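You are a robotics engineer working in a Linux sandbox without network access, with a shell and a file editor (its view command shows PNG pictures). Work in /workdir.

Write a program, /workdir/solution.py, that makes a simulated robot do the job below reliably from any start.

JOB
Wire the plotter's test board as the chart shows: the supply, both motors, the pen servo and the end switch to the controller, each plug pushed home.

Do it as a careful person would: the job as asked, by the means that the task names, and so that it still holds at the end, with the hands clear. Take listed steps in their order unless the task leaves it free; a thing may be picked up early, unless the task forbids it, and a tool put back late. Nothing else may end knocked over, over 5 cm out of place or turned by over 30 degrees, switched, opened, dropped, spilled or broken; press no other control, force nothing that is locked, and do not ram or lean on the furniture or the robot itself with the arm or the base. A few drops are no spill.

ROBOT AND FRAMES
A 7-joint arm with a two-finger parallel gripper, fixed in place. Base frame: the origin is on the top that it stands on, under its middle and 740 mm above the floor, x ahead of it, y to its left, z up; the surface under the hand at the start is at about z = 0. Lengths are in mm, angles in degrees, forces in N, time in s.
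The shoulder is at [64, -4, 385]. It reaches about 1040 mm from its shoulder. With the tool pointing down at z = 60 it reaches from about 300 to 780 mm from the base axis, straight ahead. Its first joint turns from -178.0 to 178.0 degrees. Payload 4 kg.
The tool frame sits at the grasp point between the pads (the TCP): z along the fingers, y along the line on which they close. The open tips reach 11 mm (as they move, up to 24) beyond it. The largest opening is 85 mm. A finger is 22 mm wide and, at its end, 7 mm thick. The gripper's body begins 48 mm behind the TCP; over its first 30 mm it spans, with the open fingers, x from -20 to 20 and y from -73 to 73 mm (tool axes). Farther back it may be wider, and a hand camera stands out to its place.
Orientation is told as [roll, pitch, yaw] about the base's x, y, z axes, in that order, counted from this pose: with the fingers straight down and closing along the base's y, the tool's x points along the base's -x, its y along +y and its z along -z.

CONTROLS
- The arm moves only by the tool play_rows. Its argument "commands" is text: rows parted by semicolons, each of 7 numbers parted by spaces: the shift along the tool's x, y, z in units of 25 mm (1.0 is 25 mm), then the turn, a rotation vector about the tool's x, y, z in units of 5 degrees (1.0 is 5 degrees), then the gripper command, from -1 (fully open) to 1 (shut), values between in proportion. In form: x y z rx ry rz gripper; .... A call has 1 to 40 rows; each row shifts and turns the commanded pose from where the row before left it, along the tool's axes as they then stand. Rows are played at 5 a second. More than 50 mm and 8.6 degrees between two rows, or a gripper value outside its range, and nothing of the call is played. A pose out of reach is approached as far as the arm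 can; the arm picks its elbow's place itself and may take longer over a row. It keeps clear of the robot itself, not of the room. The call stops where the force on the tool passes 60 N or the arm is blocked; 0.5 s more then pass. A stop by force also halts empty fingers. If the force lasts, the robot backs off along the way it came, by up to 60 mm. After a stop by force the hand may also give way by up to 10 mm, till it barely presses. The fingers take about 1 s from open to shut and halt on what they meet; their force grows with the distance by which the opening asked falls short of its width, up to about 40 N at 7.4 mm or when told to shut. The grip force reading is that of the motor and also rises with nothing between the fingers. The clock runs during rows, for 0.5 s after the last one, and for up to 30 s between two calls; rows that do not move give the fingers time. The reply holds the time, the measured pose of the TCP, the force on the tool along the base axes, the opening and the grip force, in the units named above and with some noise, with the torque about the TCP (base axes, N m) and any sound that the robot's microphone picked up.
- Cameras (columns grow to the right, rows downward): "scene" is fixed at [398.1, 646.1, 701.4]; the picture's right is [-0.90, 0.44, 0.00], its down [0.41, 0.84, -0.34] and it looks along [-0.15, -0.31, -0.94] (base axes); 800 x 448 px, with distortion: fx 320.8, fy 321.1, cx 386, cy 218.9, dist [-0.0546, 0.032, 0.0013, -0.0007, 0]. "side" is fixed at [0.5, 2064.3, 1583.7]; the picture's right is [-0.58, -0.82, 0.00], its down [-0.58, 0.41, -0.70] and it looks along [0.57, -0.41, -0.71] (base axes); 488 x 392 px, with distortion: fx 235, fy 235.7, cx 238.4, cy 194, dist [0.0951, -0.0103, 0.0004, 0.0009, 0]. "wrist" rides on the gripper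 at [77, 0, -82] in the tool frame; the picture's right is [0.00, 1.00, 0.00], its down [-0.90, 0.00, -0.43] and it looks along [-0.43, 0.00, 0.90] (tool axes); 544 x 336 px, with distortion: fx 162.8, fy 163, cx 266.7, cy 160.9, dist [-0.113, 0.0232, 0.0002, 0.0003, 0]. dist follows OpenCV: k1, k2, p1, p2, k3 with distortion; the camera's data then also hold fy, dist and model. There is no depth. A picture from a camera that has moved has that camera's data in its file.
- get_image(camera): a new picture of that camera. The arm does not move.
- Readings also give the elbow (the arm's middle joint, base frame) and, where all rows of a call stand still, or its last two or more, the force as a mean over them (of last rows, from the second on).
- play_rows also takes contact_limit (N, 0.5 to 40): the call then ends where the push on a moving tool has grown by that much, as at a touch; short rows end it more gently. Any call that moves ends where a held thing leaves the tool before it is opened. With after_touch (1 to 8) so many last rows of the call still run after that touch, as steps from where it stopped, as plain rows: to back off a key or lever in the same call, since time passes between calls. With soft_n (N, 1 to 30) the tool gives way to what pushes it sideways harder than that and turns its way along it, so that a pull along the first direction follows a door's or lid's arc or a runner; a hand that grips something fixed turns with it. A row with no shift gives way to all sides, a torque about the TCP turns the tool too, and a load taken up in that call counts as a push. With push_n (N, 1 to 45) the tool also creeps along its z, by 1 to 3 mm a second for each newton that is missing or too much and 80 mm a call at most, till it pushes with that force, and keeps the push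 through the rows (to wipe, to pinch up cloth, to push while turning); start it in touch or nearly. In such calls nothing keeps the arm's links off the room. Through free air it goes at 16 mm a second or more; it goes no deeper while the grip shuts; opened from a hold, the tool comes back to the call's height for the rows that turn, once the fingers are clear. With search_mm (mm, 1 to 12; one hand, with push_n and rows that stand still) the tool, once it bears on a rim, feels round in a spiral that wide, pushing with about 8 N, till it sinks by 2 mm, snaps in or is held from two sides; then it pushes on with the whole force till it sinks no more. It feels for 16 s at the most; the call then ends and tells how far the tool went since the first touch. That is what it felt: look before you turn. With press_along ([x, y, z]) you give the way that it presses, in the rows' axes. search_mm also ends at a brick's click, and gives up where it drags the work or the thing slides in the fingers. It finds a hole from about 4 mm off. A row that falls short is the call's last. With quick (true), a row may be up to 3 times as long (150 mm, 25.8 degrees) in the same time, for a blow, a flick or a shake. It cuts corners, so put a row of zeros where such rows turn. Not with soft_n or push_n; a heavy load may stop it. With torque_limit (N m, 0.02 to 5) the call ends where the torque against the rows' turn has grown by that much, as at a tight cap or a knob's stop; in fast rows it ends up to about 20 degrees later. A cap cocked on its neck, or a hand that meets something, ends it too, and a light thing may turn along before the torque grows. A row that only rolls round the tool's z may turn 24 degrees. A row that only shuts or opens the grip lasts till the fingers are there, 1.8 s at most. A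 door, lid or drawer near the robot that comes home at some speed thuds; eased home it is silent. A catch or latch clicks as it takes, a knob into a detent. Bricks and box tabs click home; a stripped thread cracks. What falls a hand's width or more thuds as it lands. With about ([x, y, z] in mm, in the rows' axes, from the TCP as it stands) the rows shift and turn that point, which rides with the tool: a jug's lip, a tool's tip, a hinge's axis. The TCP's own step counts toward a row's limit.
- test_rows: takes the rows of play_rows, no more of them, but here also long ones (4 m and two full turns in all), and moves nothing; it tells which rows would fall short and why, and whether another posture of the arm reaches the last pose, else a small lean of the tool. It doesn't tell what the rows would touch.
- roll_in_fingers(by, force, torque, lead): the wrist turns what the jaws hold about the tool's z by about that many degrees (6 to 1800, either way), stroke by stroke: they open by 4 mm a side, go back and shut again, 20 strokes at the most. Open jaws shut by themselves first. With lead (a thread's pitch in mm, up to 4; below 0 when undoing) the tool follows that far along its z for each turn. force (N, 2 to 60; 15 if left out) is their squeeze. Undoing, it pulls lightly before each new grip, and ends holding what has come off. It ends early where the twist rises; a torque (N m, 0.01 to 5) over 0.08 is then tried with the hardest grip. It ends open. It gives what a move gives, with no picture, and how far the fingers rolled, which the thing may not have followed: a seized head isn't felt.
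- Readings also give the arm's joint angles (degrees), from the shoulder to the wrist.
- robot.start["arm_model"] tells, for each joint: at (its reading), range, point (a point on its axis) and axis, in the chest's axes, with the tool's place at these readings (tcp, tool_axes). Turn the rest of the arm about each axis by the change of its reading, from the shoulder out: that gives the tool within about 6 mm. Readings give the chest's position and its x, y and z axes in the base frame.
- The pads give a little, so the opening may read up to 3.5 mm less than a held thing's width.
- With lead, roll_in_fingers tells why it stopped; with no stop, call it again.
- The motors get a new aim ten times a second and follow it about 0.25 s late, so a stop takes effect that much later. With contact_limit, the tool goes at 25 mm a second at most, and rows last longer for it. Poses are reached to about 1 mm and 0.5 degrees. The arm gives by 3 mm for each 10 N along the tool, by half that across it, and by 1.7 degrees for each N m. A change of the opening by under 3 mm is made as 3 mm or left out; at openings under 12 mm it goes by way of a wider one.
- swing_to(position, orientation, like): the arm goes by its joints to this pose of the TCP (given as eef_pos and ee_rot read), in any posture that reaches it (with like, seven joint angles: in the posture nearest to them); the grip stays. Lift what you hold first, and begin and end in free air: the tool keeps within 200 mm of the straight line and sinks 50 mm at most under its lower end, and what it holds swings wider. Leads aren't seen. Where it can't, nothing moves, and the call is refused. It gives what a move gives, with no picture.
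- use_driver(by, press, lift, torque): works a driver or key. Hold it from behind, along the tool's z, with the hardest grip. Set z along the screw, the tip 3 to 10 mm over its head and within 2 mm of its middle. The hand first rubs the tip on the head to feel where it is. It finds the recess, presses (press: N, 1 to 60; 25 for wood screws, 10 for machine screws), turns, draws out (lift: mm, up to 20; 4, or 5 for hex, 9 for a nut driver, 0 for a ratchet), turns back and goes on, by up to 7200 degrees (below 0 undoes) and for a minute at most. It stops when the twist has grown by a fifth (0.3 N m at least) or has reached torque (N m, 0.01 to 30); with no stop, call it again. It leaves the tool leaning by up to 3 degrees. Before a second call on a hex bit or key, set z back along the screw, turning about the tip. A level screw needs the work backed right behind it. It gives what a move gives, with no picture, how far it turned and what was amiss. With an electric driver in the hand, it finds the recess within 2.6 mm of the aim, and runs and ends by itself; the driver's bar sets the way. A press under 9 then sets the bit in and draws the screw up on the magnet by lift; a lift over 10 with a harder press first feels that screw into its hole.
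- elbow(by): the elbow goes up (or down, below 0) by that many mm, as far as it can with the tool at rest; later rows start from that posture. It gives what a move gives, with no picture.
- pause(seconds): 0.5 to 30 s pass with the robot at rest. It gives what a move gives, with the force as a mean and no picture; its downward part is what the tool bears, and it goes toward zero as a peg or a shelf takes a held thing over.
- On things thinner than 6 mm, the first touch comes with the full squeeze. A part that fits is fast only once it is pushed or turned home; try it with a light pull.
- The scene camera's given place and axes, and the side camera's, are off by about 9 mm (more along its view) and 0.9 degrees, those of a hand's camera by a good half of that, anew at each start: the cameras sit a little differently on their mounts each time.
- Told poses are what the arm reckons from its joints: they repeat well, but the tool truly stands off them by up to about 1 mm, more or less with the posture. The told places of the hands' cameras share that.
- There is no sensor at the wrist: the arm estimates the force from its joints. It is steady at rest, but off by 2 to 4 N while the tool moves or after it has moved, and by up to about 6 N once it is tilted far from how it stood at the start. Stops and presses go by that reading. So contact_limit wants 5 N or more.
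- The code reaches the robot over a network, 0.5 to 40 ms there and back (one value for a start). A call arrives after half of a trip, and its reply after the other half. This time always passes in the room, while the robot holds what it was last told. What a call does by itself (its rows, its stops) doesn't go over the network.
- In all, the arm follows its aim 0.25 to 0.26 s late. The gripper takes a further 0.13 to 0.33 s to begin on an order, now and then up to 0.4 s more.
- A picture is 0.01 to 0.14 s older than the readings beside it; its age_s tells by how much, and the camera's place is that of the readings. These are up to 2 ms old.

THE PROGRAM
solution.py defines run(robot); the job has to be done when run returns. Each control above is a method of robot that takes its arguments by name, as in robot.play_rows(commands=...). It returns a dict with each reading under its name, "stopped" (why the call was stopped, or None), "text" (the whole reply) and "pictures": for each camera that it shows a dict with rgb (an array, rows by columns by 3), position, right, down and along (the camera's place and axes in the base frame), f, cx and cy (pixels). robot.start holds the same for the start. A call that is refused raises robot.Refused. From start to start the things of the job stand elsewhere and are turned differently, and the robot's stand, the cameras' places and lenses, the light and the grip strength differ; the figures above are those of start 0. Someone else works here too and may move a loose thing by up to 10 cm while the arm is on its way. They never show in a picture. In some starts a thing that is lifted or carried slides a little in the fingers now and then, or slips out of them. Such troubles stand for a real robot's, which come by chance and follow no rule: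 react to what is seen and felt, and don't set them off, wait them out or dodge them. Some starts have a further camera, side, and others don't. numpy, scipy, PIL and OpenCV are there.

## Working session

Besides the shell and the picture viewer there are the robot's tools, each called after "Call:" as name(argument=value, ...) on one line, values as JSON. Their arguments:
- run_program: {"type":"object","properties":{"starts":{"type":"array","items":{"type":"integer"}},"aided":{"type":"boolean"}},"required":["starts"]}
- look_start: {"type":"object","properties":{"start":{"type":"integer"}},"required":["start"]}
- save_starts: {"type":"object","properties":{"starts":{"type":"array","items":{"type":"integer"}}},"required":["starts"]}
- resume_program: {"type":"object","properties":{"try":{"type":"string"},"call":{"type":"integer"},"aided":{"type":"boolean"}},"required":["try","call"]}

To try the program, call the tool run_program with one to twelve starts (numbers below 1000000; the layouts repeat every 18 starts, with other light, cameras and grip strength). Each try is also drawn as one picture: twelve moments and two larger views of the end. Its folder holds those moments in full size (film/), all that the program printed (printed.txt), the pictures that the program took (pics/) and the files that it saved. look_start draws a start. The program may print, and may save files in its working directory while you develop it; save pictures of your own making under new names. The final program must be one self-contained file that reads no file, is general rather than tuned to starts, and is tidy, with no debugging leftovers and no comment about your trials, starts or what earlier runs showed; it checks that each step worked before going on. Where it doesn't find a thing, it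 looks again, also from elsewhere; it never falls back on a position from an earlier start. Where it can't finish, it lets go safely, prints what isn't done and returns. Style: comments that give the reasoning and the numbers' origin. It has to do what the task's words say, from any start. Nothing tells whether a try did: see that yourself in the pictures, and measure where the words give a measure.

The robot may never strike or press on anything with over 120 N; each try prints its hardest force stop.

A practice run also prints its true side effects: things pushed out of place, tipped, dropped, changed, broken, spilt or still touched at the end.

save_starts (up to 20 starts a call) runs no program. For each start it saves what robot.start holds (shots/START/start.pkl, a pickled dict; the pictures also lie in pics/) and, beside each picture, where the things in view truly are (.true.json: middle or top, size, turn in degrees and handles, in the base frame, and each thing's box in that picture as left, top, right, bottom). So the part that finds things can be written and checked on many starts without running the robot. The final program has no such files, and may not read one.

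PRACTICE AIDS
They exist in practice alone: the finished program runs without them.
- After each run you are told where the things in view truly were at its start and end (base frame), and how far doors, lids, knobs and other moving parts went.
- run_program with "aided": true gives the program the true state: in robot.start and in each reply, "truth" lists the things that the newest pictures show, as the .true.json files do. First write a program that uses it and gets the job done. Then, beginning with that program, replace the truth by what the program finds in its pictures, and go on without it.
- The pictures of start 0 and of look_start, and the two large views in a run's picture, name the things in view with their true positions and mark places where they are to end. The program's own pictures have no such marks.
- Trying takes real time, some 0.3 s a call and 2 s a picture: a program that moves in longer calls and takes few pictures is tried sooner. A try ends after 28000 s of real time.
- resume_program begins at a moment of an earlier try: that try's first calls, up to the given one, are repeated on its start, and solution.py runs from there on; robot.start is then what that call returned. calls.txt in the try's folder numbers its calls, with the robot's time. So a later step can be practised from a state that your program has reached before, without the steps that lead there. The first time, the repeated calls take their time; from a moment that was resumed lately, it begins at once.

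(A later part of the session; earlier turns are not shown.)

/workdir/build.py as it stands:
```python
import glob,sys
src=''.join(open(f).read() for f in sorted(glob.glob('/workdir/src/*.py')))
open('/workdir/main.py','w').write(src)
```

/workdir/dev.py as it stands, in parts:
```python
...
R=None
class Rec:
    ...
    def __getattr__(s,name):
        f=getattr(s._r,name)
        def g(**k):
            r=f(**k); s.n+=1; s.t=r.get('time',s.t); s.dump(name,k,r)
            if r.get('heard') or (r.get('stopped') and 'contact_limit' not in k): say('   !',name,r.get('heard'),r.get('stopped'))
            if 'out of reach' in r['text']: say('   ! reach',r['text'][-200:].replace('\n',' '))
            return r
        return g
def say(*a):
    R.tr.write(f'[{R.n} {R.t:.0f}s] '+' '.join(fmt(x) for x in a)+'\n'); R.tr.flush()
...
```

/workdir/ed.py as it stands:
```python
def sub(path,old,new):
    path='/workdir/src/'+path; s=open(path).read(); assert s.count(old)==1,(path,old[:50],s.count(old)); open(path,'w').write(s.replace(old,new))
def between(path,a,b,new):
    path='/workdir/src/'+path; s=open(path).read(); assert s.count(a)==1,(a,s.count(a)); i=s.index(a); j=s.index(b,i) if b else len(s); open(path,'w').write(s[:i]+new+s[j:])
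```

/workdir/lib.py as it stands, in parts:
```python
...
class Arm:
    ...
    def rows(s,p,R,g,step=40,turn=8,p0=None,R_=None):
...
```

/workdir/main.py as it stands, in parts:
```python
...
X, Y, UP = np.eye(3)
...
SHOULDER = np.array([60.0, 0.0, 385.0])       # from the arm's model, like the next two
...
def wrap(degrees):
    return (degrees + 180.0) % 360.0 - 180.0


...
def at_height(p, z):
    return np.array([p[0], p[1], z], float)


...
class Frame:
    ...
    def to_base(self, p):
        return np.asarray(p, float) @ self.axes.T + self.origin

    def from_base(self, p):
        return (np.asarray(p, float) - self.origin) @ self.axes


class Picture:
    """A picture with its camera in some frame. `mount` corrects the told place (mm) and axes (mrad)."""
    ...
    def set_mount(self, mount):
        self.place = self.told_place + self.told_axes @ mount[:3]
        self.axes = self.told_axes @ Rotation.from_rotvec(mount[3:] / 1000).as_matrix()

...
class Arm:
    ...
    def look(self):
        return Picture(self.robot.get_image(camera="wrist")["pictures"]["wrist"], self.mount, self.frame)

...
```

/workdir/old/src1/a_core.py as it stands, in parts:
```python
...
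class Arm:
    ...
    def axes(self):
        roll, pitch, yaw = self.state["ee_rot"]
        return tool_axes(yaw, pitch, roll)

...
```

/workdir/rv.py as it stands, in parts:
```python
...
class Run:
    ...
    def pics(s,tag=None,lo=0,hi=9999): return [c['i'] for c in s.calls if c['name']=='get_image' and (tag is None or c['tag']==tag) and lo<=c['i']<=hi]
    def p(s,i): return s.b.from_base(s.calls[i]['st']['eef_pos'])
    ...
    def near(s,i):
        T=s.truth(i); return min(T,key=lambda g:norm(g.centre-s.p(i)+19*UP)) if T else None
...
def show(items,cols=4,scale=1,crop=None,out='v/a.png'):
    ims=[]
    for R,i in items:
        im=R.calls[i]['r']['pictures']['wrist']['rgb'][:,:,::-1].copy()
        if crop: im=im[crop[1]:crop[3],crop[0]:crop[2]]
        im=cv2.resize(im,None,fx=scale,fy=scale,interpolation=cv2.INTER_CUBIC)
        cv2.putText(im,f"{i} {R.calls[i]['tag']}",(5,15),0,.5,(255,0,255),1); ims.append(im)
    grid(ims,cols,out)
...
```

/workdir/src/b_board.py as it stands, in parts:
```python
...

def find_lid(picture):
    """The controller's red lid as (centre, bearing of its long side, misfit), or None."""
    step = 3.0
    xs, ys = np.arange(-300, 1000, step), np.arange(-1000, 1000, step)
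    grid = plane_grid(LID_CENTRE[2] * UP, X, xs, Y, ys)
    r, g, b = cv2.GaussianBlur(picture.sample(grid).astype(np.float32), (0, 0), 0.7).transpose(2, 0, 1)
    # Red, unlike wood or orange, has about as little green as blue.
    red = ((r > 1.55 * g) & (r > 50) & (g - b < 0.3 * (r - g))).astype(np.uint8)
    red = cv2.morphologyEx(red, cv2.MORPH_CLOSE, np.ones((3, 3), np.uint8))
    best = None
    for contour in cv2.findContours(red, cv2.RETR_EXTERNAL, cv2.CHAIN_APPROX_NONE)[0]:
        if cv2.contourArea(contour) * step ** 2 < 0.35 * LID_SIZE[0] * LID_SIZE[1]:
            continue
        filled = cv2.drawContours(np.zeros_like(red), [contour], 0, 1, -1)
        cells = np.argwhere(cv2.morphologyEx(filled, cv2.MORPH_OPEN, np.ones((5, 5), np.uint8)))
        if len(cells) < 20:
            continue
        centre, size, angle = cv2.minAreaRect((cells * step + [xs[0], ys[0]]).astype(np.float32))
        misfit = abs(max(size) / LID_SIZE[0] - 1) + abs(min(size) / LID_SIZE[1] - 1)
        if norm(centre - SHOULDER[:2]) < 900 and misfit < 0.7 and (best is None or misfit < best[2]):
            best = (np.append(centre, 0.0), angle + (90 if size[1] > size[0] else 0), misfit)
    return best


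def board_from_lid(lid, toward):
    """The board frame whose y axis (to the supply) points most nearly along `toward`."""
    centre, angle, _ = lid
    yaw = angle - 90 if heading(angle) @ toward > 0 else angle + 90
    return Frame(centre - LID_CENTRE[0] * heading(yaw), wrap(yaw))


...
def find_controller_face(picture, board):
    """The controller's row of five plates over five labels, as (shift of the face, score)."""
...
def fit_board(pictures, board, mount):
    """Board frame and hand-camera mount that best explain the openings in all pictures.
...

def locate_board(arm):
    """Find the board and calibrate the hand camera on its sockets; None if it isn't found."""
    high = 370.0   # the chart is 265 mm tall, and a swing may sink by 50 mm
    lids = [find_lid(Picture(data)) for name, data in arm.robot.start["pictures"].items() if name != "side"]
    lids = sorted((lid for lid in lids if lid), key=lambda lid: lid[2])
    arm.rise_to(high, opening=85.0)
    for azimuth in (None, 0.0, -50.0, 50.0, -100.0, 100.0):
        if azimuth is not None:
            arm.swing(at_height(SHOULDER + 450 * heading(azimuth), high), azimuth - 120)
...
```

```bash
cd /workdir && python3 - <<'E'
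from ed import *
between('b_board.py','def locate_board(arm):',None,'''def sightings(arm):
    """Where the lid shows: at the start, then on turning the hand round on the spot, as walls may be near."""
    here = at_height(arm.p, TRAVEL_Z)
    lids = [find_lid(Picture(arm.robot.start["pictures"][name])) for name in ("scene", "wrist")]
    yield from sorted(filter(None, lids), key=lambda lid: lid[2])[:1]
    for yaw in (0, 90, 180, 270):
        arm.swing(arm.into_reach(here, [yaw, 0, 0]), yaw)
        scene = Picture(arm.robot.get_image(camera="scene")["pictures"]["scene"])
        yield from sorted(filter(None, map(find_lid, (arm.look(), scene))), key=lambda lid: lid[2])[:1]


def face_sockets(arm, lid):
    """Go before the sockets; returns a rough board frame and camera mount, or None if they don't show.

    The lid doesn't tell front from back, so both sides may need a look."""
    outward = lid[0] - SHOULDER
    for toward in (outward, -outward):
        board = board_from_lid(lid, toward)
        arm.rise_to(TRAVEL_Z)
        arm.swing(arm.into_reach(board.to_base([-130, 0, TRAVEL_Z]), [board.yaw, 0, 0]), board.yaw)
        picture, guesses = arm.look_from(board.to_base([-130, 0, 310]), arm.aim_attitude), []
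        # The camera's place is least sure along its view, and 10 mm there spoil the patterns' scale.
        for mount in np.arange(-30, 31, 5)[:, None] * np.eye(6)[2]:
            picture.set_mount(mount)
            seen = find_lid(picture)
            if seen:
                guess = board_from_lid(seen, board.axes[:, 1])
                guesses.append((find_controller_face(picture, guess)[1], guess, mount))
        score, board, mount = max(guesses, key=lambda guess: guess[0], default=(0, None, None))
        if score > 0.55:   # about 0.9 from the front, under 0.3 from the back
            return board, mount
    arm.rise_to(TRAVEL_Z)
    return None


def calibrate(arm, board, mount):
    """The board frame, with the hand camera calibrated on the sockets; None if they don't fit."""
    yaw, pictures = arm.aim_attitude[0] + wrap(board.yaw - arm.aim_attitude[0]), []
    for higher in (0, 15):
        # Turns about two axes make all six of the mount's errors show.
        pictures += [arm.look_from(board.to_base(p) + higher * UP, [yaw + by, pitch, 0]) for p, by, pitch in (
            ([-95, 0, 130], 0, -20), ([-60, -60, 95], 40, 0), ([-55, 0, 85], 0, 0),
            ([-60, 60, 95], -40, 0), ([-75, 60, 85], 0, -25))]
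        for deeper in (0, -8, 8):
            fit = board, mount + deeper * np.eye(6)[2]
            for some in (pictures[:1], pictures, pictures):
                *fit, count, rms = fit_board(some, *fit)
            if count >= 14 and rms < 0.5:
                arm.mount = fit[1]
                return fit[0]
    arm.rise_to(TRAVEL_Z)
    return None


def locate_board(arm):
    """The board frame, or None if the board isn't found."""
    arm.rise_to(TRAVEL_Z, opening=85.0)
    for lid in sightings(arm):
        rough = face_sockets(arm, lid)
        board = rough and calibrate(arm, *rough)
        if board:
            return board
    return None
''')
sub('b_board.py','def find_lid(picture):','TRAVEL_Z = 370.0   # the chart is 265 mm tall, and a swing may sink by 50 mm\n\n\ndef find_lid(picture):')
E
python3 build.py
cat > tcal.py <<'E'
"offline: calibration under made-up mount errors"
from rv import *
import glob,time,copy
from multiprocessing import Pool
def one(a):
    run,seed=a; R=Run(run); rng=np.random.default_rng(seed)
    I=R.pics('locate_board')[-6:]; out=[]
    for t in range(4):
        want=rng.normal(0,[5,5,12,9,9,9]) if t else R.m
        def data(i):
            d=dict(R.calls[i]['r']['pictures']['wrist']); p=Picture(d,R.m)
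            A=p.axes@Rotation.from_rotvec(-want[3:]/1000).as_matrix()
            d['right'],d['down'],d['along']=A.T; d['position']=p.place-A@want[:3]; return Picture(d)
        class A:
            aim_attitude=np.array([R.b.yaw,0,0]); n=0; mount=None
            def rise_to(s,*a): pass
            def swing(s,*a): pass
            def into_reach(s,p,a): return p
            def look_from(s,*a):
                s.n+=1; return data(I[0] if s.n==1 else I[1+(s.n-2)%5])
        arm=A(); t0=time.time()
        rough=face_sockets(arm,(R.b.to_base([35,0,0]),R.b.yaw+90,0))
        b=rough and calibrate(arm,*rough)
        out.append(f"{run} {want.round()} rough {rough and (R.b.from_base(rough[0].origin)[:2].round(),round(wrap(rough[0].yaw-R.b.yaw),1),rough[1][2])} n{arm.n} "+(f"err {R.b.from_base(b.origin).round(1)} {(arm.mount-want).round(1)}" if b else 'FAILED')+f' {time.time()-t0:.1f}s')
    return out
if __name__=='__main__':
    runs=sorted(glob.glob('runs/01[78]_start*'))
    with Pool(8) as P:
        for o in P.imap(one,[(r,i) for i,r in enumerate(runs)]): print('\n'.join(o))
E
nproc; OMP_NUM_THREADS=1 python3 tcal.py 2>&1 | cut -c6-190
```

```text
2
017_start0 [-2. -2. -2. -5. -2.  2.] rough (array([-2.,  1.]), 0.2, np.float64(-5.0)) n6 err [-0.  0. -0.] [-0.  0.  0.  0.  0. -0.] 23.6s
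017_start0 [ 1. -1.  8.  1. -5.  3.] rough (array([1., 1.]), 0.2, np.float64(5.0)) n6 err [-0. -0.  0.] [-0.  -0.  -0.  -0.1  0.1 -0.1] 27.1s
017_start0 [  7.   5.  -8. -11.  -6.   0.] rough (array([-11.,  -5.]), 0.2, np.float64(-15.0)) n6 err [-0. -0. -0.] [-0.  -0.   0.  -0.   0.1 -0.1] 25.6s
017_start0 [-12.  -1. -15.  -7.  -5.  -3.] rough (array([-2., 13.]), 0.2, np.float64(-20.0)) n6 err [ 0.  0. -0.] [ 0.  -0.   0.   0.  -0.1  0.1] 26.2s
017_start1 [ -1.   8.  -2.   6.   2. -14.] rough (array([-8., -2.]), -0.8, np.float64(-5.0)) n6 err [0. 0. 0.] [ 0.  -0.   0.  -0.1 -0.   0. ] 27.8s
017_start1 [  2.   4.   4. -12.   8.   4.] rough (array([-11.,  -7.]), 0.1, np.float64(-5.0)) n6 err [0. 0. 0.] [-0.   0.  -0.   0.1  0.  -0.1] 28.3s
017_start1 [-3.  3.  4.  3.  0.  5.] rough (array([-3.,  1.]), 0.1, np.float64(0.0)) n6 err [-0.   0.   0.1] [-0.   0.  -0.  -0.1  0.1 -0.2] 26.8s
017_start1 [-4. -1. -6.  5.  0. -3.] rough (array([1., 3.]), 0.1, np.float64(-5.0)) n6 err [0. 0. 0.] [ 0.  0. -0. -0. -0. -0.] 26.4s
017_start10 [-4. -2. -4.  6.  2. 11.] rough (array([3., 2.]), 0.2, np.float64(0.0)) n6 err [ 0. -0. -0.] [-0.   0.   0.   0.1  0.  -0. ] 32.4s
017_start10 [  1.  -3.  -5. -22.  16.  10.] rough (array([-8., -9.]), 1.3, np.float64(-10.0)) n6 err [ 0. -0. -0.] [ 0.   0.1  0.   0.4 -0.1  0.1] 24.0s
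017_start10 [-2.  4.  3. -5.  9. -3.] rough (array([-8., -4.]), 0.2, np.float64(0.0)) n6 err [ 0. -0. -0.] [ 0.   0.   0.   0.3 -0.1  0.2] 27.1s
017_start10 [-2. -4.  5. -1.  5. -5.] rough (array([ 3., -3.]), 0.2, np.float64(5.0)) n6 err [ 0. -0.  0.] [ 0.   0.1 -0.   0.3 -0.1  0.2] 27.3s
017_start12 [ 8.  1.  6. -8. -1.  6.] rough (array([-4., -9.]), 0.2, np.float64(0.0)) n6 err [-0.  0. -0.] [-0. -0. -0.  0.  0.  0.] 29.8s
017_start12 [ 10. -13.   5.  -5.  -4.  -2.] rough (array([ 10., -10.]), 0.2, np.float64(10.0)) n6 err [0. 0. 0.] [ 0.   0.  -0.   0.1 -0.   0.1] 24.8s
017_start12 [-10.  -1. -10.  30.   2.  -3.] rough (array([14.,  8.]), 0.2, np.float64(-5.0)) n6 err [ 0.  0. -0.] [ 0.1 -0.1  0.1 -0.3 -0.3  0.4] 25.5s
017_start12 [ -1.  -3. -13.  -4.   4.  -2.] rough (array([ 2., -2.]), 0.2, np.float64(-15.0)) n6 err [ 0.   0.  -0.1] [ 0.1 -0.   0.1  0.  -0.3  0.4] 24.8s
017_start13 [ 5. -3.  2. -6. -4.  1.] rough (array([-1., -4.]), 0.2, np.float64(0.0)) n6 err [-0.  0. -0.] [ 0.  0.  0.  0. -0.  0.] 29.0s
017_start13 [ -3.  -1.  20.   6. -15.  -0.] rough (array([1., 7.]), 0.2, np.float64(20.0)) n6 err [-0.  0.  0.] [ 0.  -0.  -0.  -0.2 -0.   0. ] 26.0s
017_start13 [ -3.   1. -19.   2.   2.  14.] rough (array([-2.,  1.]), 1.5, np.float64(-20.0)) n6 err [-0.  0. -0.] [ 0.  -0.1  0.  -0.2 -0.1  0.1] 26.1s
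017_start13 [  2.   3. -18.  20. -17.  10.] rough (array([4., 4.]), 0.2, np.float64(-20.0)) n6 err [-0. -0. -0.] [-0.  -0.1  0.  -0.4  0.1 -0.1] 25.4s
017_start14 [ 2. -0. -7.  2. -5.  4.] rough (array([-0., -2.]), 0.6, np.float64(-10.0)) n6 err [-0. -0. -0.] [ 0.  0.  0.  0. -0.  0.] 29.5s
017_start14 [-4. -7. -3.  4. 10.  1.] rough (array([ 7., -2.]), -0.0, np.float64(0.0)) n6 err [ 0.  0. -0.] [ 0.1  0.   0.   0.1 -0.2  0.2] 25.9s
017_start14 [ -3.  -4.   9.  15.   2. -11.] rough (array([10., -1.]), -0.0, np.float64(10.0)) n6 err [-0.  0.  0.] [ 0.1  0.  -0.   0.  -0.2  0.2] 25.2s
017_start14 [ -5.   8.   2. -16.  -1. -10.] rough (array([-16.,   4.]), -0.9, np.float64(-10.0)) n6 err [ 0.  0. -0.] [ 0.1  0.   0.   0.2 -0.2  0.3] 25.9s
017_start15 [-0. -2. -3.  4.  1.  4.] rough (array([2., 1.]), 0.3, np.float64(0.0)) n6 err [ 0.  0. -0.] [ 0.  -0.   0.  -0.  -0.1  0.1] 28.2s
017_start15 [  5.   9. -31.  -1.   9.  12.] rough (array([-13.,  -8.]), 1.4, np.float64(-30.0)) n6 err [-0. -0. -0.] [ 0. -0.  0. -0. -0. -0.] 24.2s
017_start15 [  3.   7.   3.   5.   2. -10.] rough (array([-9., -5.]), 0.3, np.float64(0.0)) n6 err [-0. -0. -0.] [ 0.  -0.   0.  -0.1 -0.1  0.2] 25.0s
017_start15 [-4.  2. -7. 11. 12. 16.] rough (array([ 4., -1.]), 1.4, np.float64(-10.0)) n6 err [-0.  0. -0.] [ 0.  -0.   0.  -0.1 -0.1  0.1] 26.5s
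017_start17 [-0. -5. -5.  1. -2. -1.] rough (array([6., 1.]), 0.1, np.float64(-5.0)) n6 err [ 0. -0. -0.] [ 0.  0.  0.  0. -0.  0.] 27.8s
017_start17 [ 0.  1. -3. -8. -4. -9.] rough (array([-6.,  1.]), -0.8, np.float64(-5.0)) n6 err [ 0.  0. -0.] [ 0.   0.   0.   0.1 -0.1  0.1] 27.8s
017_start17 [ 0.  7. -6. -6.  4.  3.] rough (array([-11.,  -3.]), 0.1, np.float64(-10.0)) n6 err [-0. -0. -0.] [ 0. -0.  0.  0. -0.  0.] 25.4s
017_start17 [  1.  -5.  -0.   6. -12.  -4.] rough (array([8., 3.]), 0.1, np.float64(0.0)) n6 err [-0. -0.  0.] [-0.  -0.  -0.  -0.1  0.1 -0.1] 24.2s
017_start5 [ 1.  2.  6.  9.  2. -6.] rough (array([ 2., -2.]), -0.1, np.float64(5.0)) n6 err [0. 0. 0.] [ 0.  0.  0.  0. -0.  0.] 29.8s
017_start5 [ -9.  -7. -16.  -3. -21.  -2.] rough (array([ 4., 16.]), -0.1, np.float64(-15.0)) n6 err [ 0.  0. -0.] [-0.   0.1  0.   0.3  0.1 -0.1] 26.2s
017_start5 [-5.  4. 11. 13.  7. -0.] rough (array([-0.,  1.]), -0.1, np.float64(10.0)) n6 err [-0.  0.  0.] [ 0.  -0.   0.  -0.1 -0.1  0. ] 24.0s
017_start5 [ 4.  8. -8.  5. -0. 13.] rough (array([-7., -5.]), 1.1, np.float64(-10.0)) n6 err [-0. -0. -0.] [-0.1 -0.   0.   0.   0.2 -0.2] 24.8s
017_start6 [ 5.  1. -0. -3.  4.  5.] rough (array([-3., -7.]), 0.1, np.float64(0.0)) n6 err [ 0. -0. -0.] [ 0.  -0.   0.  -0.  -0.1  0.1] 26.4s
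017_start6 [ -4.   1. -20.   6.  10.  -4.] rough (array([-0., -1.]), 0.1, np.float64(-20.0)) n6 err [ 0.   0.  -0.1] [ 0.1 -0.1  0.1 -0.2 -0.4  0.4] 24.4s
017_start6 [  2.   1.  -5.  -8. -18.  13.] rough (array([-5.,  4.]), 0.1, np.float64(-10.0)) n6 err [ 0. -0. -0.] [-0.   0.   0.   0.1  0.1 -0.1] 26.5s
017_start6 [-0. 13. 10.  3. -6. 13.] rough (array([-14.,   1.]), 0.1, np.float64(5.0)) n6 err [-0. -0.  0.] [-0.  -0.  -0.  -0.1  0.  -0.1] 24.0s
017_start8 [ 0. -3.  2.  4. -2. 10.] rough (array([4., 1.]), -0.0, np.float64(5.0)) n6 err [ 0. -0.  0.] [-0. -0. -0. -0.  0. -0.] 25.8s
017_start8 [-6. -4. -9.  2. -2.  1.] rough (array([4., 6.]), -0.0, np.float64(-5.0)) n6 err [ 0.   0.  -0.1] [ 0.1 -0.   0.   0.1 -0.2  0.2] 27.8s
017_start8 [ 4.  4.  6. -4. -7. -7.] rough (array([-8., -3.]), -0.0, np.float64(5.0)) n6 err [ 0.  0. -0.] [ 0.   0.   0.   0.1 -0.1  0.1] 24.8s
017_start8 [ -2.  -0. -12. -10.   3. -17.] rough (array([-3., -0.]), -1.3, np.float64(-20.0)) n6 err [ 0.   0.  -0.1] [ 0.1  0.   0.1  0.3 -0.4  0.5] 23.1s
017_start9 [-1.  1. -4.  3. 13. -1.] rough (array([-0., -5.]), -0.0, np.float64(-5.0)) n6 err [-0. -0. -0.] [-0.   0.  -0.   0.1  0.  -0. ] 25.9s
017_start9 [ 0.  7. 15. -5. -3. -5.] rough (array([-11.,   0.]), -0.0, np.float64(10.0)) n6 err [-0. -0.  0.] [-0.   0.  -0.   0.1  0.1 -0.1] 26.4s
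017_start9 [  3.  -0.   9. -17.  14.  -1.] rough (array([-8., -9.]), -0.0, np.float64(5.0)) n6 err [ 0. -0.  0.] [-0.   0.1 -0.   0.2  0.  -0.1] 25.3s
017_start9 [ 3. -1. -5.  4.  7. -2.] rough (array([ 2., -7.]), -0.0, np.float64(-5.0)) n6 err [-0. -0. -0.] [-0.   0.  -0.   0.1  0.1 -0.1] 24.0s
018_start119 [-2.  0.  3.  6.  9.  1.] rough (array([ 2., -2.]), -0.2, np.float64(0.0)) n6 err [-0.  0. -0.] [ 0.  0. -0.  0. -0.  0.] 26.5s
018_start119 [ -0.   5.   9.   7.  15. -11.] rough (array([-4., -8.]), -0.2, np.float64(5.0)) n6 err [-0.  0. -0.] [ 0.  -0.   0.  -0.1 -0.1  0.2] 20.9s
018_start119 [-3. -7. -1.  9. -0.  4.] rough (array([8., 3.]), -0.2, np.float64(5.0)) n6 err [ 0. -0.  0.] [-0.   0.  -0.   0.1  0.1 -0.1] 24.1s
018_start119 [-10.   1. -11.  16.   8.   9.] rough (array([4., 6.]), 1.0, np.float64(-10.0)) n6 err [-0.  0. -0.] [ 0.  -0.   0.  -0.1 -0.  -0. ] 25.6s
018_start19 [ 5. -2.  0.  1.  5.  3.] rough (array([-0., -8.]), 0.3, np.float64(0.0)) n6 err [-0. -0. -0.] [-0. -0.  0. -0. -0. -0.] 25.8s
018_start19 [  9. -15.  11.   1.  12.   3.] rough (array([ 15., -15.]), 0.3, np.float64(15.0)) n6 err [ 0. -0.  0.] [-0.   0.  -0.   0.1  0.1 -0.1] 24.1s
018_start19 [ 9.  0. -6.  5.  4. -3.] rough (array([ -0., -13.]), 0.3, np.float64(-10.0)) n6 err [-0. -0. -0.] [ 0.  -0.   0.  -0.1 -0.1  0.1] 24.2s
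018_start19 [ -1.   4.   8.  -4.  -3. -16.] rough (array([-8.,  0.]), -1.1, np.float64(0.0)) n6 err [ 0.  0. -0.] [ 0.1  0.   0.   0.  -0.2  0.2] 26.0s
018_start20 [-3.  4. -3.  4.  2.  6.] rough (array([-2.,  3.]), -0.0, np.float64(-5.0)) n6 err [-0. -0. -0.] [ 0.  -0.   0.  -0.  -0.1  0.1] 27.7s
018_start20 [  3.  -5. -19. -26.  -3.  11.] rough (array([-7., -2.]), 1.0, np.float64(-25.0)) n6 err [ 0. -0. -0.] [ 0.   0.1  0.   0.3 -0.1  0. ] 27.8s
018_start20 [ 0.  3. 12. -8. 24. -8.] rough (array([ -7., -11.]), -0.0, np.float64(10.0)) n6 err [ 0. -0. -0.] [ 0.1  0.   0.   0.2 -0.3  0.4] 26.5s
018_start20 [ 2. 14. -1.  1. -5.  3.] rough (array([-15.,  -1.]), -0.0, np.float64(-10.0)) n6 err [-0. -0. -0.] [-0.  -0.   0.  -0.1 -0.  -0. ] 21.6s
018_start21 [ 3. -1.  3.  3.  2.  1.] rough (array([ 1., -5.]), 0.0, np.float64(0.0)) n6 err [-0.  0. -0.] [ 0.  0.  0.  0. -0.  0.] 23.4s
018_start21 [-7. -5.  5. -5.  5.  7.] rough (array([1., 5.]), 0.0, np.float64(5.0)) n6 err [ 0.  0. -0.] [ 0.   0.  -0.   0.2 -0.   0.1] 19.9s
018_start21 [-7.  5. -7. 19.  7. -5.] rough (array([2., 4.]), 0.0, np.float64(-10.0)) n6 err [-0.  0. -0.] [ 0.1 -0.1  0.1 -0.2 -0.3  0.3] 24.3s
018_start21 [ 1.  1.  4. 13.  5. 15.] rough (array([ 3., -3.]), 1.4, np.float64(0.0)) n6 err [-0. -0.  0.] [-0.  -0.  -0.  -0.2  0.1 -0.1] 24.1s
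018_start22 [-2.  1. -9.  7. -4. -4.] rough (array([1., 3.]), -0.0, np.float64(-10.0)) n6 err [-0.  0.  0.] [-0. -0. -0. -0.  0. -0.] 22.7s
018_start22 [-3.  3. 12.  9. 16. -3.] rough (array([-0., -5.]), -0.0, np.float64(10.0)) n6 err [-0.  0.  0.] [ 0.   0.  -0.  -0.1 -0.   0. ] 25.2s
018_start22 [  3.  -2. -17.  -6.   1.  -8.] rough (array([-4., -5.]), -0.0, np.float64(-20.0)) n6 err [ 0. -0. -0.] [ 0.   0.   0.   0.1 -0.   0. ] 26.3s
018_start22 [-1.  6.  7.  5.  3. -2.] rough (array([-6., -1.]), -0.0, np.float64(5.0)) n6 err [-0.  0.  0.] [-0.   0.  -0.  -0.1  0.  -0. ] 26.0s
018_start28 [-2. -5.  7.  4. -2.  7.] rough (array([6., 2.]), 0.1, np.float64(10.0)) n6 err [ 0.  0. -0.] [ 0.  0.  0.  0. -0.  0.] 21.3s
018_start28 [  6.   2.  -6. -11. -17.   0.] rough (array([-8.,  0.]), 0.1, np.float64(-10.0)) n6 err [ 0.  -0.  -0.1] [-0.   0.   0.   0.2  0.  -0. ] 25.9s
018_start28 [ -4.  -4.  -3.  -0. -20.   8.] rough (array([ 3., 11.]), 0.1, np.float64(0.0)) n6 err [ 0.  0. -0.] [-0.   0.   0.   0.1  0.  -0. ] 24.7s
018_start28 [-10.   9.   7.  -4.  12.   0.] rough (array([-14.,   3.]), 0.1, np.float64(0.0)) n6 err [ 0.   0.  -0.1] [ 0.1 -0.   0.   0.  -0.2  0.3] 26.6s
018_start35 [ 0.  0. -5. -5.  5.  7.] rough (array([-3., -3.]), -0.0, np.float64(-10.0)) n6 err [-0.  0.  0.] [ 0. -0. -0. -0.  0. -0.] 23.4s
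018_start35 [ -2.  -6.   8. -10.  18.   8.] rough (array([ 1., -7.]), 1.1, np.float64(5.0)) n6 err [0. 0. 0.] [ 0.  0. -0.  0. -0.  0.] 23.7s
018_start35 [-2.  3. 19. 26. -8. 10.] rough (array([7., 6.]), -0.0, np.float64(20.0)) n6 err [-0.   0.   0.1] [-0.1 -0.  -0.1 -0.2  0.2 -0.2] 27.6s
018_start35 [ 3. -1. 13.  5. 10. -5.] rough (array([ 1., -8.]), -0.0, np.float64(15.0)) n6 err [-0.  0.  0.] [ 0.   0.  -0.  -0.1 -0.   0.1] 24.3s
018_start36 [ 1. -2. -3.  5. -3. 12.] rough (array([ 3., -1.]), 0.0, np.float64(0.0)) n6 err [-0. -0.  0.] [-0. -0. -0. -0.  0. -0.] 19.6s
018_start36 [ -2.   5.   5.  -6.   6. -13.] rough (array([-8., -2.]), -1.3, np.float64(-5.0)) n6 err [ 0.  0. -0.] [ 0.1 -0.   0.   0.  -0.3  0.5] 24.6s
018_start36 [ 3. -3.  8.  4. -7.  5.] rough (array([ 3., -1.]), 0.0, np.float64(5.0)) n6 err [-0. -0.  0.] [-0.  0. -0. -0.  0. -0.] 25.5s
018_start36 [  2.  -3.  24.   7. -11.  -9.] rough (array([6., 1.]), 0.0, np.float64(25.0)) n6 err [-0.  0.  0.] [ 0.   0.  -0.  -0.  -0.1  0.2] 25.5s
018_start43 [  2.   1. -20.  -0.   2.  -1.] rough (array([-2., -3.]), 0.0, np.float64(-25.0)) n6 err [ 0.  0. -0.] [ 0.3  0.1  0.1  0.2 -1.   0.7] 21.9s
018_start43 [-2.  6. 17.  3.  4. -4.] rough (array([-7., -2.]), 0.0, np.float64(15.0)) n6 err [0. 0. 0.] [ 0.3  0.1  0.1  0.1 -1.   0.7] 26.8s
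018_start43 [ -5.  -5. -12.   8.  -1.   1.] rough (array([8., 4.]), 0.0, np.float64(-10.0)) n6 err [0. 0. 0.] [ 0.3  0.1  0.1  0.2 -1.   0.7] 27.1s
018_start43 [ -3.  -5. -14.  -8.   5.   0.] rough (array([2., 1.]), 0.0, np.float64(-15.0)) n6 err [ 0.  0. -0.] [ 0.3  0.1  0.1  0.3 -1.1  0.8] 22.1s
018_start51 [  4.   1. -10.  -6.  -3. -14.] rough (array([-6., -5.]), 0.1, np.float64(-15.0)) n6 err [-0.   0.  -0.1] [-0.  -0.   0.1 -0.   0.1 -0. ] 20.4s
018_start51 [  2.   8. -21.  15.  -0.  -7.] rough (array([-3., -2.]), 0.1, np.float64(-25.0)) n6 err [-0.   0.  -0.1] [-0.  -0.1  0.1 -0.3  0.1 -0. ] 24.8s
018_start51 [-4. -5. -3.  8.  5.  6.] rough (array([6., 1.]), 0.1, np.float64(0.0)) n6 err [-0.  0. -0.] [-0.  -0.   0.  -0.1  0.1 -0.1] 25.3s
018_start51 [-8. -8. 19.  9. 20. 11.] rough (array([10.,  1.]), 0.1, np.float64(20.0)) n6 err [-0.  0.  0.] [-0.  -0.  -0.  -0.1  0.1 -0.1] 26.4s
018_start77 [-1.  4.  1. -1. -2. 10.] rough (array([-6.,  1.]), 0.4, np.float64(0.0)) n6 err [0. 0. 0.] [-0.  0. -0.  0.  0. -0.] 22.4s
018_start77 [ -7.  -6. -16.  -6.  13. -14.] rough (array([ 2., -1.]), -0.8, np.float64(-15.0)) n6 err [ 0.   0.  -0.1] [ 0.1  0.   0.1  0.3 -0.4  0.6] 23.3s
018_start77 [ 5.  6. -4. -6.  4. 11.] rough (array([-12.,  -8.]), 1.2, np.float64(-10.0)) n6 err [ 0. -0. -0.] [-0.   0.   0.   0.1  0.  -0. ] 24.9s
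018_start77 [ 11.   4.  19.  -4.  -8. -15.] rough (array([ -9., -10.]), -0.9, np.float64(15.0)) n6 err [ 0. -0.  0.] [ 0.   0.  -0.   0.  -0.   0.1] 25.4s
018_start85 [ 4. -0.  9. -4.  3.  5.] rough (array([-2., -6.]), 0.1, np.float64(5.0)) n6 err [-0.  0. -0.] [-0. -0.  0.  0.  0. -0.] 21.4s
018_start85 [  3.   1.  -1. -21.   4. -19.] rough (array([-12.,  -6.]), -1.3, np.float64(-5.0)) n6 err [ 0.   0.  -0.1] [ 0.1  0.   0.1  0.2 -0.2  0.3] 23.5s
018_start85 [ 5.  3. 10.  7.  3. -5.] rough (array([-2., -7.]), 0.1, np.float64(10.0)) n6 err [-0. -0. -0.] [ 0.  -0.   0.  -0.2 -0.1  0.1] 26.4s
018_start85 [-2.  8. -7. -2. -7. -5.] rough (array([-11.,   3.]), 0.1, np.float64(-10.0)) n6 err [ 0.   0.  -0.1] [ 0.  -0.   0.1 -0.1 -0.1  0.1] 21.5s
```

```bash
cd /workdir && python3 - <<'E'
from ed import *
sub('b_board.py','''        for deeper in (0, -8, 8):
            fit = board, mount + deeper * np.eye(6)[2]
            for some in (pictures[:1], pictures, pictures):
                *fit, count, rms = fit_board(some, *fit)
            if count >= 14 and rms < 0.5:
                arm.mount = fit[1]
                return fit[0]
''','''        fit = board, mount
        for some in (pictures[:1], pictures, pictures):
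            *fit, count, rms = fit_board(some, *fit)
        if count >= 14 and rms < 0.5:
            board, arm.mount = fit
            return board
''')
E
python3 build.py; cat solution_dev.py; cat summ.py; cat src/c_plugs.py
```

```text
import sys,time; sys.path.insert(0,'/workdir')
import main,dev
def run(robot):
    robot=dev.Rec(robot); dev.hook(main)
    main.run(robot)
    print('real',round(time.time()-robot.t0))
"one line of events per run"
import sys,re,glob
for run in sorted(sum((glob.glob(f'runs/{a}*') for a in sys.argv[1:]),[]),key=lambda r:(r[:8],int(r.split('start')[1]))):
    out=[]; cur=''; v=None
    for l in open(run+'/trace.txt'):
        m=re.match(r'\[(\d+) (\d+)s\]\s+(\S+) ?(.*)',l); n,t,f,rest=m.groups()
        if f=='choose':
            if cur: out.append(cur+f'[BLOCKED]@{n0}'); cur=''
            if rest.startswith('None'): out.append(f'NONE@{n}'); continue
            how,c=rest.split()[:2]; cur={'black':'K','blue':'B','green':'G','red':'R','orange':'O'}[c]+{'wire':'','wire_hanging':'H','move_aside':'P','start_over':'[UNPLUG]'}[how]; k=0; n0=n
        elif f=='hover_over':
            if rest.endswith('None'): cur+='[unseen]'
            elif k: cur+='h'
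            k+=1; g=rest.split(')')[0][1:]
        elif f=='pick':
            if g!='0,0,0': cur+=f'({g})'
            w=rest.split(')')[0][1:].split(',')
            if float(w[1]): cur+='~'
            if ' None' in rest: cur+='[empty]'
            elif abs(float(rest.split()[-1])-16)>1.2: cur+='[side]'
        elif f=='push': cur+='.'
        elif f=='rock': cur+='r'
        elif f=='hanging_side': cur+='?'+rest
        elif f=='insert': cur+='+' if rest.endswith('True') else '[FAIL]'
        elif f=='put_down': cur+='v' if rest=='True' else '[lost]'
        elif f=='!' and 'snap' not in rest: cur+='{'+rest[10:40]+'}'
        elif rest.startswith('done'): out.append(cur+('' if rest=='done True' and not re.search(r'[{r?\[]',cur) else f'@{n0}')); cur=''
        elif f in('push_again','free_hand','tug') or f=='search' and rest!='()': out.append(f'<{f} {rest[:30]}>@{n}')
        elif f=='audit...': v=[]
        elif f=='fit_raised' and v is not None: v.append((float(rest.split('shift (')[1].split(',')[0]),float(re.search(r' s([-\d.]+)',rest).group(1))))
        elif f=='audit': out.append(f'seat{rest} x{min(a for a,b in v)}..{max(a for a,b in v)} s{min(b for a,b in v)}'); v=None
    print(run[5:],f'L{int(run.split("start")[1])%18}',t+'s',' '.join(out),cur)


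# ---------------------------------------------------------------- seeing leads and plugs

# Once the bench has been made grey: hue, its tolerance, and the saturation of a pixel
# that is half plug and half bench. Black is told by its darkness.
HUES = {"red": (2, 13.5, 0.29), "orange": (29, 13.5, 0.33), "green": (140, 35, 0.22), "blue": (223, 35, 0.28)}
BODY = np.array([26.0, 16.0, 13.0])   # a plug's body: length, width, height
NOSE = {colour: 9.0 if colour == "black" else 8.0 for colour in WIRING}
TIP = 24.0       # how far the nearly shut finger tips reach beyond the TCP
EDGE = -280.0    # x of the bench's front edge
END = -605.0     # y of its end, beyond the end switch


def box(x, y, z):
    return np.array(list(itertools.product(x, y, z)), float)


def rod(x0, r0, x1, r1):
    angles = np.radians(np.arange(0, 360, 45))
    return np.array([[x, r * np.cos(a), r * np.sin(a)] for x, r in ((x0, r0), (x1, r1)) for a in angles])


# Convex parts of a plug about the body's middle, nose toward +x: the body (less 0.3 mm
# for its rounded edges), the strain relief and the first stretch of cable.
PLUG_PARTS = (box(*((-s, s) for s in BODY / 2 - 0.3)), rod(-13, 3.6, -22, 2.5), rod(-22, 2.0, -30, 2.0))


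def hand_parts(opening):
    """Convex parts of the gripper in the tool frame, a little oversize."""
    parts = [box((-40, 40), (-45, 45), (-110, -46))]
    tip = TIP - 13 * (opening / 85) ** 3
    if 9 < opening < 20:   # with a plug in it
        parts.append(box((-26, 26), (-9, 9), (tip - 14, tip + 2)))
    for side in (-1, 1):
        inner = side * opening / 2
        parts.append(box((-11.5, 11.5), (inner, inner + side * 8), (tip - 38, tip + 0.5)))
        parts.append(np.r_[box((-14, 14), (inner + side * 6, inner + side * 13), (tip - 12,)),
                           box((-14, 14), (inner + side * 2, inner + side * 22), (tip - 38,))])
        parts.append(np.r_[box((-20, 20), (inner, inner + side * 27), (tip - 37,)),
                           box((-20, 20), (side * 5, side * 55 + inner / 2), (-60,))])
    return parts


def draw_hull(mask, picture, points):
    """Mark the outline of a convex solid; its points are joined by pieces, as the lens bends lines."""
    i, j = np.triu_indices(len(points), 1)
    share = np.linspace(0, 1, 7)[:, None, None]
    uv = picture.project(points[i] * share + points[j] * (1 - share)).reshape(-1, 2)
    uv = uv[uv[:, 0] > -5e3]
    if len(uv) > 2:
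        cv2.fillConvexPoly(mask, cv2.convexHull(np.round(uv * 8).astype(np.int32)), 1, shift=3)


class Plug:
    """A plug's pose: its body's middle, the way its nose points, and how far that dips."""

    def __init__(self, colour, centre, yaw, pitch=0.0):
        self.colour, self.centre, self.yaw, self.pitch = colour, np.array(centre, float), wrap(yaw), pitch
        self.axes = turn("ZY", [yaw, pitch])
        # In the picture where it was found: how well its colour filled it, and how clear its edge and its cable were.
        self.score = self.edge = self.tail = 0.0

    @property
    def merit(self):
        return 0.4 * self.score + 0.5 * self.edge + 0.25 * self.tail

    def point(self, p):
        return np.asarray(p, float) @ self.axes.T + self.centre


class View:
    """A hand-camera picture in the board frame, sorted into colours: per lead, each pixel's share from 0 to 1."""

    def __init__(self, picture, opening):
        self.picture = picture
        tcp, axes = picture.tool()
        hand, board = np.zeros((2, *picture.rgb.shape[:2]), np.uint8)
        for part in hand_parts(opening):
            draw_hull(hand, picture, part @ axes.T + tcp)
        for y in range(-340, 330, 67):
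            draw_hull(board, picture, box((-6, 400), (y, y + 67), (0, 14)))
            draw_hull(board, picture, box((0, 400), (y, y + 67), (14, 90)))
        draw_hull(board, picture, box((-25, 400), (END - 100, -340), (0, 14)))   # the robot's foot
        self.hand = cv2.dilate(hand, np.ones((3, 3), np.uint8))
        self.hidden = self.hand | cv2.dilate(board, np.ones((3, 3), np.uint8))

        bench = plane_grid(0, X, np.arange(-220.0, -10, 4), Y, np.arange(END, 400, 4))
        samples = picture.sample(bench)[self.shows(bench)]
        samples = samples if len(samples) > 50 else picture.rgb[self.hand == 0]
        grey = np.maximum(np.median(samples, axis=0), 1).astype(np.float32)
        balanced = cv2.GaussianBlur(picture.rgb.astype(np.float32), (0, 0), 0.5) / grey
        hue, saturation, value = cv2.cvtColor(balanced, cv2.COLOR_RGB2HSV).transpose(2, 0, 1)
        # The bench and its shadows stay under a saturation of 0.1; in the dark, saturation is only grain.
        lit = np.clip((saturation * value - 0.05) / 0.07, 0, 1)
        self.share = {colour: lit * np.clip((saturation - 0.09) / (half - 0.09) / 2, 0, 1) * (abs(wrap(hue - at)) < wide)
                      for colour, (at, wide, half) in HUES.items()}
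        # Black plugs are 0.2 to 0.6 times as bright as the bench around them (they are glossy), shadows over 0.7.
        light = balanced.mean(2)
        around = cv2.morphologyEx(np.minimum(light, 1.15), cv2.MORPH_CLOSE, np.ones((41, 41), np.uint8))
        dark = 1 - light / np.maximum(around, 0.5)
        plain = np.clip(1 - 2 * lit * np.clip((saturation - 0.1) / 0.42, 0, 1), 0, 1)
        # For finding edges, darkness is kept as it is: a shadow fades out, a plug ends at once.
        self.tone = {**self.share, "black": 1.6 * dark * plain}
        self.share["black"] = np.clip((dark - 0.24) / 0.22, 0, 1) * plain

    def shows(self, points):
        """Which of these points are in the picture, with neither hand nor board there."""
        return self.picture.sees(points, 4) & (self.picture.sample(points, self.hidden) == 0)

    def evidence(self, colour, masked=True):
        """+0.5 where the colour shows, -0.5 on bare bench, about 0 where something else may cover it."""
        others = np.clip(sum(self.share[c] for c in HUES if c != colour), 0, 1)
        if colour != "black":
            others = np.maximum(others, np.clip(2 * self.share["black"] - 1, 0, 1))
        if not masked:
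            return (self.share[colour] - 0.5).astype(np.float32)
        return ((self.share[colour] - 0.5 + 0.4 * others) * (self.hidden == 0)).astype(np.float32)


def outline_distance(uv, u, v):
    """Signed distance (px, below 0 inside) of pixels to the convex outline of some picture points."""
    hull = cv2.convexHull(uv.astype(np.float32))[:, 0].astype(float)
    if len(hull) < 3:
        return np.full(np.broadcast(u, v).shape, 1e3)
    edge = np.roll(hull, -1, 0) - hull
    n = np.c_[edge[:, 1], -edge[:, 0]] / np.hypot(*edge.T)[:, None]
    return (u[..., None] * n[:, 0] + v[..., None] * n[:, 1] - (hull * n).sum(1)).max(-1)


def silhouette(picture, plug):
    """A window round a plug and its pixels' distances to the outline; None unless all of it is in the picture."""
    uvs = [picture.project(plug.point(part)) for part in PLUG_PARTS]
    every, size = np.concatenate(uvs), np.array(picture.rgb.shape[1::-1])
    if every.min() < 0 or (every.max(0) > size - 1).any():
        return None
    low = np.maximum(np.floor(every.min(0)).astype(int) - 4, 0)
    high = np.minimum(np.ceil(every.max(0)).astype(int) + 5, size)
    u, v = np.arange(low[0], high[0], dtype=float)[None, :], np.arange(low[1], high[1], dtype=float)[:, None]
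    return np.s_[low[1]:high[1], low[0]:high[0]], np.min([outline_distance(uv, u, v) for uv in uvs], axis=0)


def agreement(view, evidence, plug):
    """How well a plug's silhouette covers its colour and follows its edges; also sets the plug's score."""
    shown = silhouette(view.picture, plug)
    if shown is None:
        return -1e3
    window, distance = shown
    inside = np.clip(0.5 - distance / 2, 0, 1)
    plug.score = float(2 * (evidence[window] * inside).sum() / (inside.sum() + 1))
    band = np.exp(-(distance / 2) ** 2) * distance
    inner, outer = np.maximum(-band, 0), np.maximum(band, 0)
    tone = view.tone[plug.colour][window]
    plug.edge = float((tone * inner).sum() / (inner.sum() + 1) - (tone * outer).sum() / (outer.sum() + 1))
    return plug.score + 1.5 * plug.edge


def climb(function, start, steps, rounds):
    """Pattern search for a maximum, halving the steps each round."""
    x, steps = np.array(start, float), np.array(steps, float)
    best = function(x)
    for _ in range(rounds):
        for _ in range(10):
            before = best
            for i, sign in itertools.product(range(len(x)), (1, -1)):
                trial = x.copy()
                trial[i] += sign * steps[i]
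                value = function(trial)
                if value > best:
                    x, best = trial, value
            if best == before:
                break
        steps /= 2
    return x, best


def cable_behind(picture, evidence, plug):
    """How clearly (0 to 1) a thin line leaves a lying plug's tail, on the best of a fan of 32 mm arcs."""
    along, bend = np.meshgrid(np.arange(0.0, 33, 2), np.linspace(-0.025, 0.025, 15))
    middle, left, right = (picture.sample(plug.point(np.stack([-20 - along, bend * along ** 2 + aside, -0.1 * along], -1)),
                                          evidence) for aside in (0, -5.5, 5.5))
    return float((middle - np.maximum(np.maximum(left, right), 0) * 0.7).mean(1).max()) + 0.5


def plug_pattern(yaw, step):
    """A lying plug from above as weights: its body, its tail, and the bare bench beside that."""
    cells = np.arange(-33.0, 33.1, step)
    x, y, _ = (plane_grid(0, X, cells, Y, cells) @ turn("z", yaw)).transpose(2, 0, 1)
    tail = (x < -14) & (x > -32)
    pattern = ((abs(x) < 13) & (abs(y) < 8)) + tail * (2.0 * (abs(y) < 2.3) - 0.8 * (abs(abs(y) - 8) < 3))
    return (pattern / abs(pattern).sum()).astype(np.float32)


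def fit_lying(view, evidence, near):
    """The plug lying flat on the bench, close to a guess, that fits the picture best."""
    def plug_at(x):
        return Plug(near.colour, [x[0], x[1], BODY[2] / 2], x[2])

    plug = plug_at(climb(lambda x: agreement(view, evidence, plug_at(x)),
                         [*near.centre[:2], near.yaw], [1.4, 1.4, 6], 3)[0])
    agreement(view, evidence, plug)
    plug.tail = cable_behind(view.picture, evidence, plug)
    return plug


def overlap(plug, other):
    """The share of a plug's body that lies within another's."""
    cells = plug.point(plane_grid(0, X, np.arange(-12.0, 13, 2), Y, np.arange(-7.0, 8, 2)))
    return float((abs((cells - other.centre) @ other.axes) < BODY / 2).all(-1).mean())


def find_plugs(view, colour, low, high):
    """The plugs of a colour that lie on the bench between two corners (x, y), best first."""
    picture, evidence, step = view.picture, view.evidence(colour), 1.5
    grid = plane_grid(BODY[2] / 2 * UP, X, np.arange(low[0] - 36, high[0] + 36, step),
                      Y, np.arange(low[1] - 36, high[1] + 36, step))
    flat = picture.sample(grid, evidence)
    allowed = view.shows(grid) & (grid[..., :2] > low).all(-1) & (grid[..., :2] < high).all(-1)
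    # A body fills a 13 mm square and a cable doesn't; a wide patch of the colour is no plug.
    allowed &= (cv2.blur(flat, (9, 9)) > 0.08) & (cv2.blur(flat, (41, 41)) < 0.05)
    yaws, fits = np.arange(0.0, 360, 15), []
    patches = label(allowed)[0]
    for number, (rows, columns) in list(enumerate(find_objects(patches), 1))[:12]:
        window = np.s_[rows.start - 22:rows.stop + 22, columns.start - 22:columns.stop + 22]
        match = np.array([cv2.filter2D(flat[window], -1, plug_pattern(yaw, step)) for yaw in yaws])
        match *= patches[window] == number
        peaks = np.argwhere((match > max(0.1, 0.6 * match.max())) & (match == maximum_filter(match, (3, 7, 7), mode="wrap")))
        for k, i, j in sorted(peaks, key=lambda at: -match[tuple(at)])[:8]:
            fits.append(fit_lying(view, evidence, Plug(colour, grid[window][i, j], yaws[k])))
    # The body looks alike from both ends, and two that touch form one patch; the cables tell.
    plugs = []
    for plug in sorted(fits, key=lambda plug: -plug.merit):
        if plug.score > 0.3 and plug.merit > 0.5 and all(overlap(plug, other) < 0.25 for other in plugs):
            plugs.append(plug)
    return plugs


def fit_raised(view, expected):
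    """A plug in the fingers or in a socket, allowing for a shift along and across it."""
    evidence = view.evidence(expected.colour, masked=False)

    def plug_at(x):
        return Plug(expected.colour, expected.point([x[0], x[1], 0]), expected.yaw, expected.pitch)

    def fit(x):   # the light penalty holds the fit still where a dark plug has a dark background
        return agreement(view, evidence, plug_at(x)) - 0.0004 * (x[0] ** 2 + x[1] ** 2)

    plug = plug_at(climb(fit, [0, 0], [1.6, 0.8], 4)[0])
    agreement(view, evidence, plug)
    return plug


def spread(mask, seed):
    """Follow a thin shape from a cell (row, column) in it; yields the front of cells reached, one cell a step."""
    mask = mask.astype(np.uint8)
    reached = cv2.circle(np.zeros_like(mask), (int(seed[1]), int(seed[0])), 6, 1, -1) & mask
    front = reached
    # Squares and crosses in turn make a step about as long in all directions.
    for shape in itertools.cycle((cv2.MORPH_RECT, cv2.MORPH_CROSS)):
        if not front.any():
            return
        yield front > 0
        front = cv2.dilate(front, cv2.getStructuringElement(shape, (3, 3))) & mask & ~reached
        reached = reached | front


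def side_of(plug, mate):
    """+1 for the left plug of a lead that lies in a U, -1 for the right one, 0 if it lies crossed or stretched out."""
    across = (plug.centre - mate.centre) / norm(plug.centre - mate.centre)
    left = np.cross(heading(plug.yaw) + heading(mate.yaw), across)[2]
    crossed = (plug.point(-90 * X) - mate.point(-90 * X)) @ across < 10
    return 0 if crossed or abs(left) < 0.7 else int(np.sign(left))
```

```bash
cd /workdir && cat >> dev.py <<'E'
class Dropper(Rec):
    "opens the fingers in mid-carry at a few random picks, to practise the recovery"
    def __init__(s,robot,count=2):
        super().__init__(robot); rng=np.random.default_rng(int(abs(sum(robot.start['eef_pos']))*10))
        s.plan={int(k):int(rng.integers(2,30)) for k in rng.choice(12,count,replace=False)}; s.picks=-1; s.rows=None; s.last=robot.start
    def play_rows(s,commands,**k):
        play=Rec.__getattr__(s,'play_rows'); rows=commands.split(';'); L=s.last
        held=float(rows[0].split()[-1])==1 and 9<L['gripper_width']<20
        if not held: s.rows=None
        elif s.rows is None and L['eef_pos'][2]<40: s.rows=0; s.picks+=1
        left=s.plan.get(s.picks)
        if held and left is not None and s.rows is not None and L['eef_pos'][2]>95:
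            if s.rows+len(rows)>=left or len(rows)>2 and L['eef_pos'][2]<110 and 'contact_limit' not in k and s.rows+len(rows)*3>=left:
                del s.plan[s.picks]; play(commands=';'.join(rows[:max(1,min(left-s.rows,len(rows)))]),**k)
                r=play(commands='0 0 0 0 0 0 0.3;'*3+'0 0 0 0 0 0 0.3'); say('DROP z',r['eef_pos'][2])
                r=dict(play(commands='0 0 0 0 0 0 1;'*3+'0 0 0 0 0 0 1')); r['stopped']='dropped'; s.last=r; return r
            s.rows+=len(rows)
        s.last=play(commands=commands,**k); return s.last
E
sed -e 's/dev.Rec(robot)/dev.Dropper(robot)/' solution_dev.py > solution_drop.py; cp solution_drop.py solution.py
python3 - <<'E'
s=open('/workdir/summ.py').read()
s=s.replace("        elif f=='push': cur+='.'","        elif f=='DROP': cur+='<DROP'+rest+'>'\n        elif f=='push': cur+='.'")
open('/workdir/summ.py','w').write(s)
E
```

```text
(no output)
```

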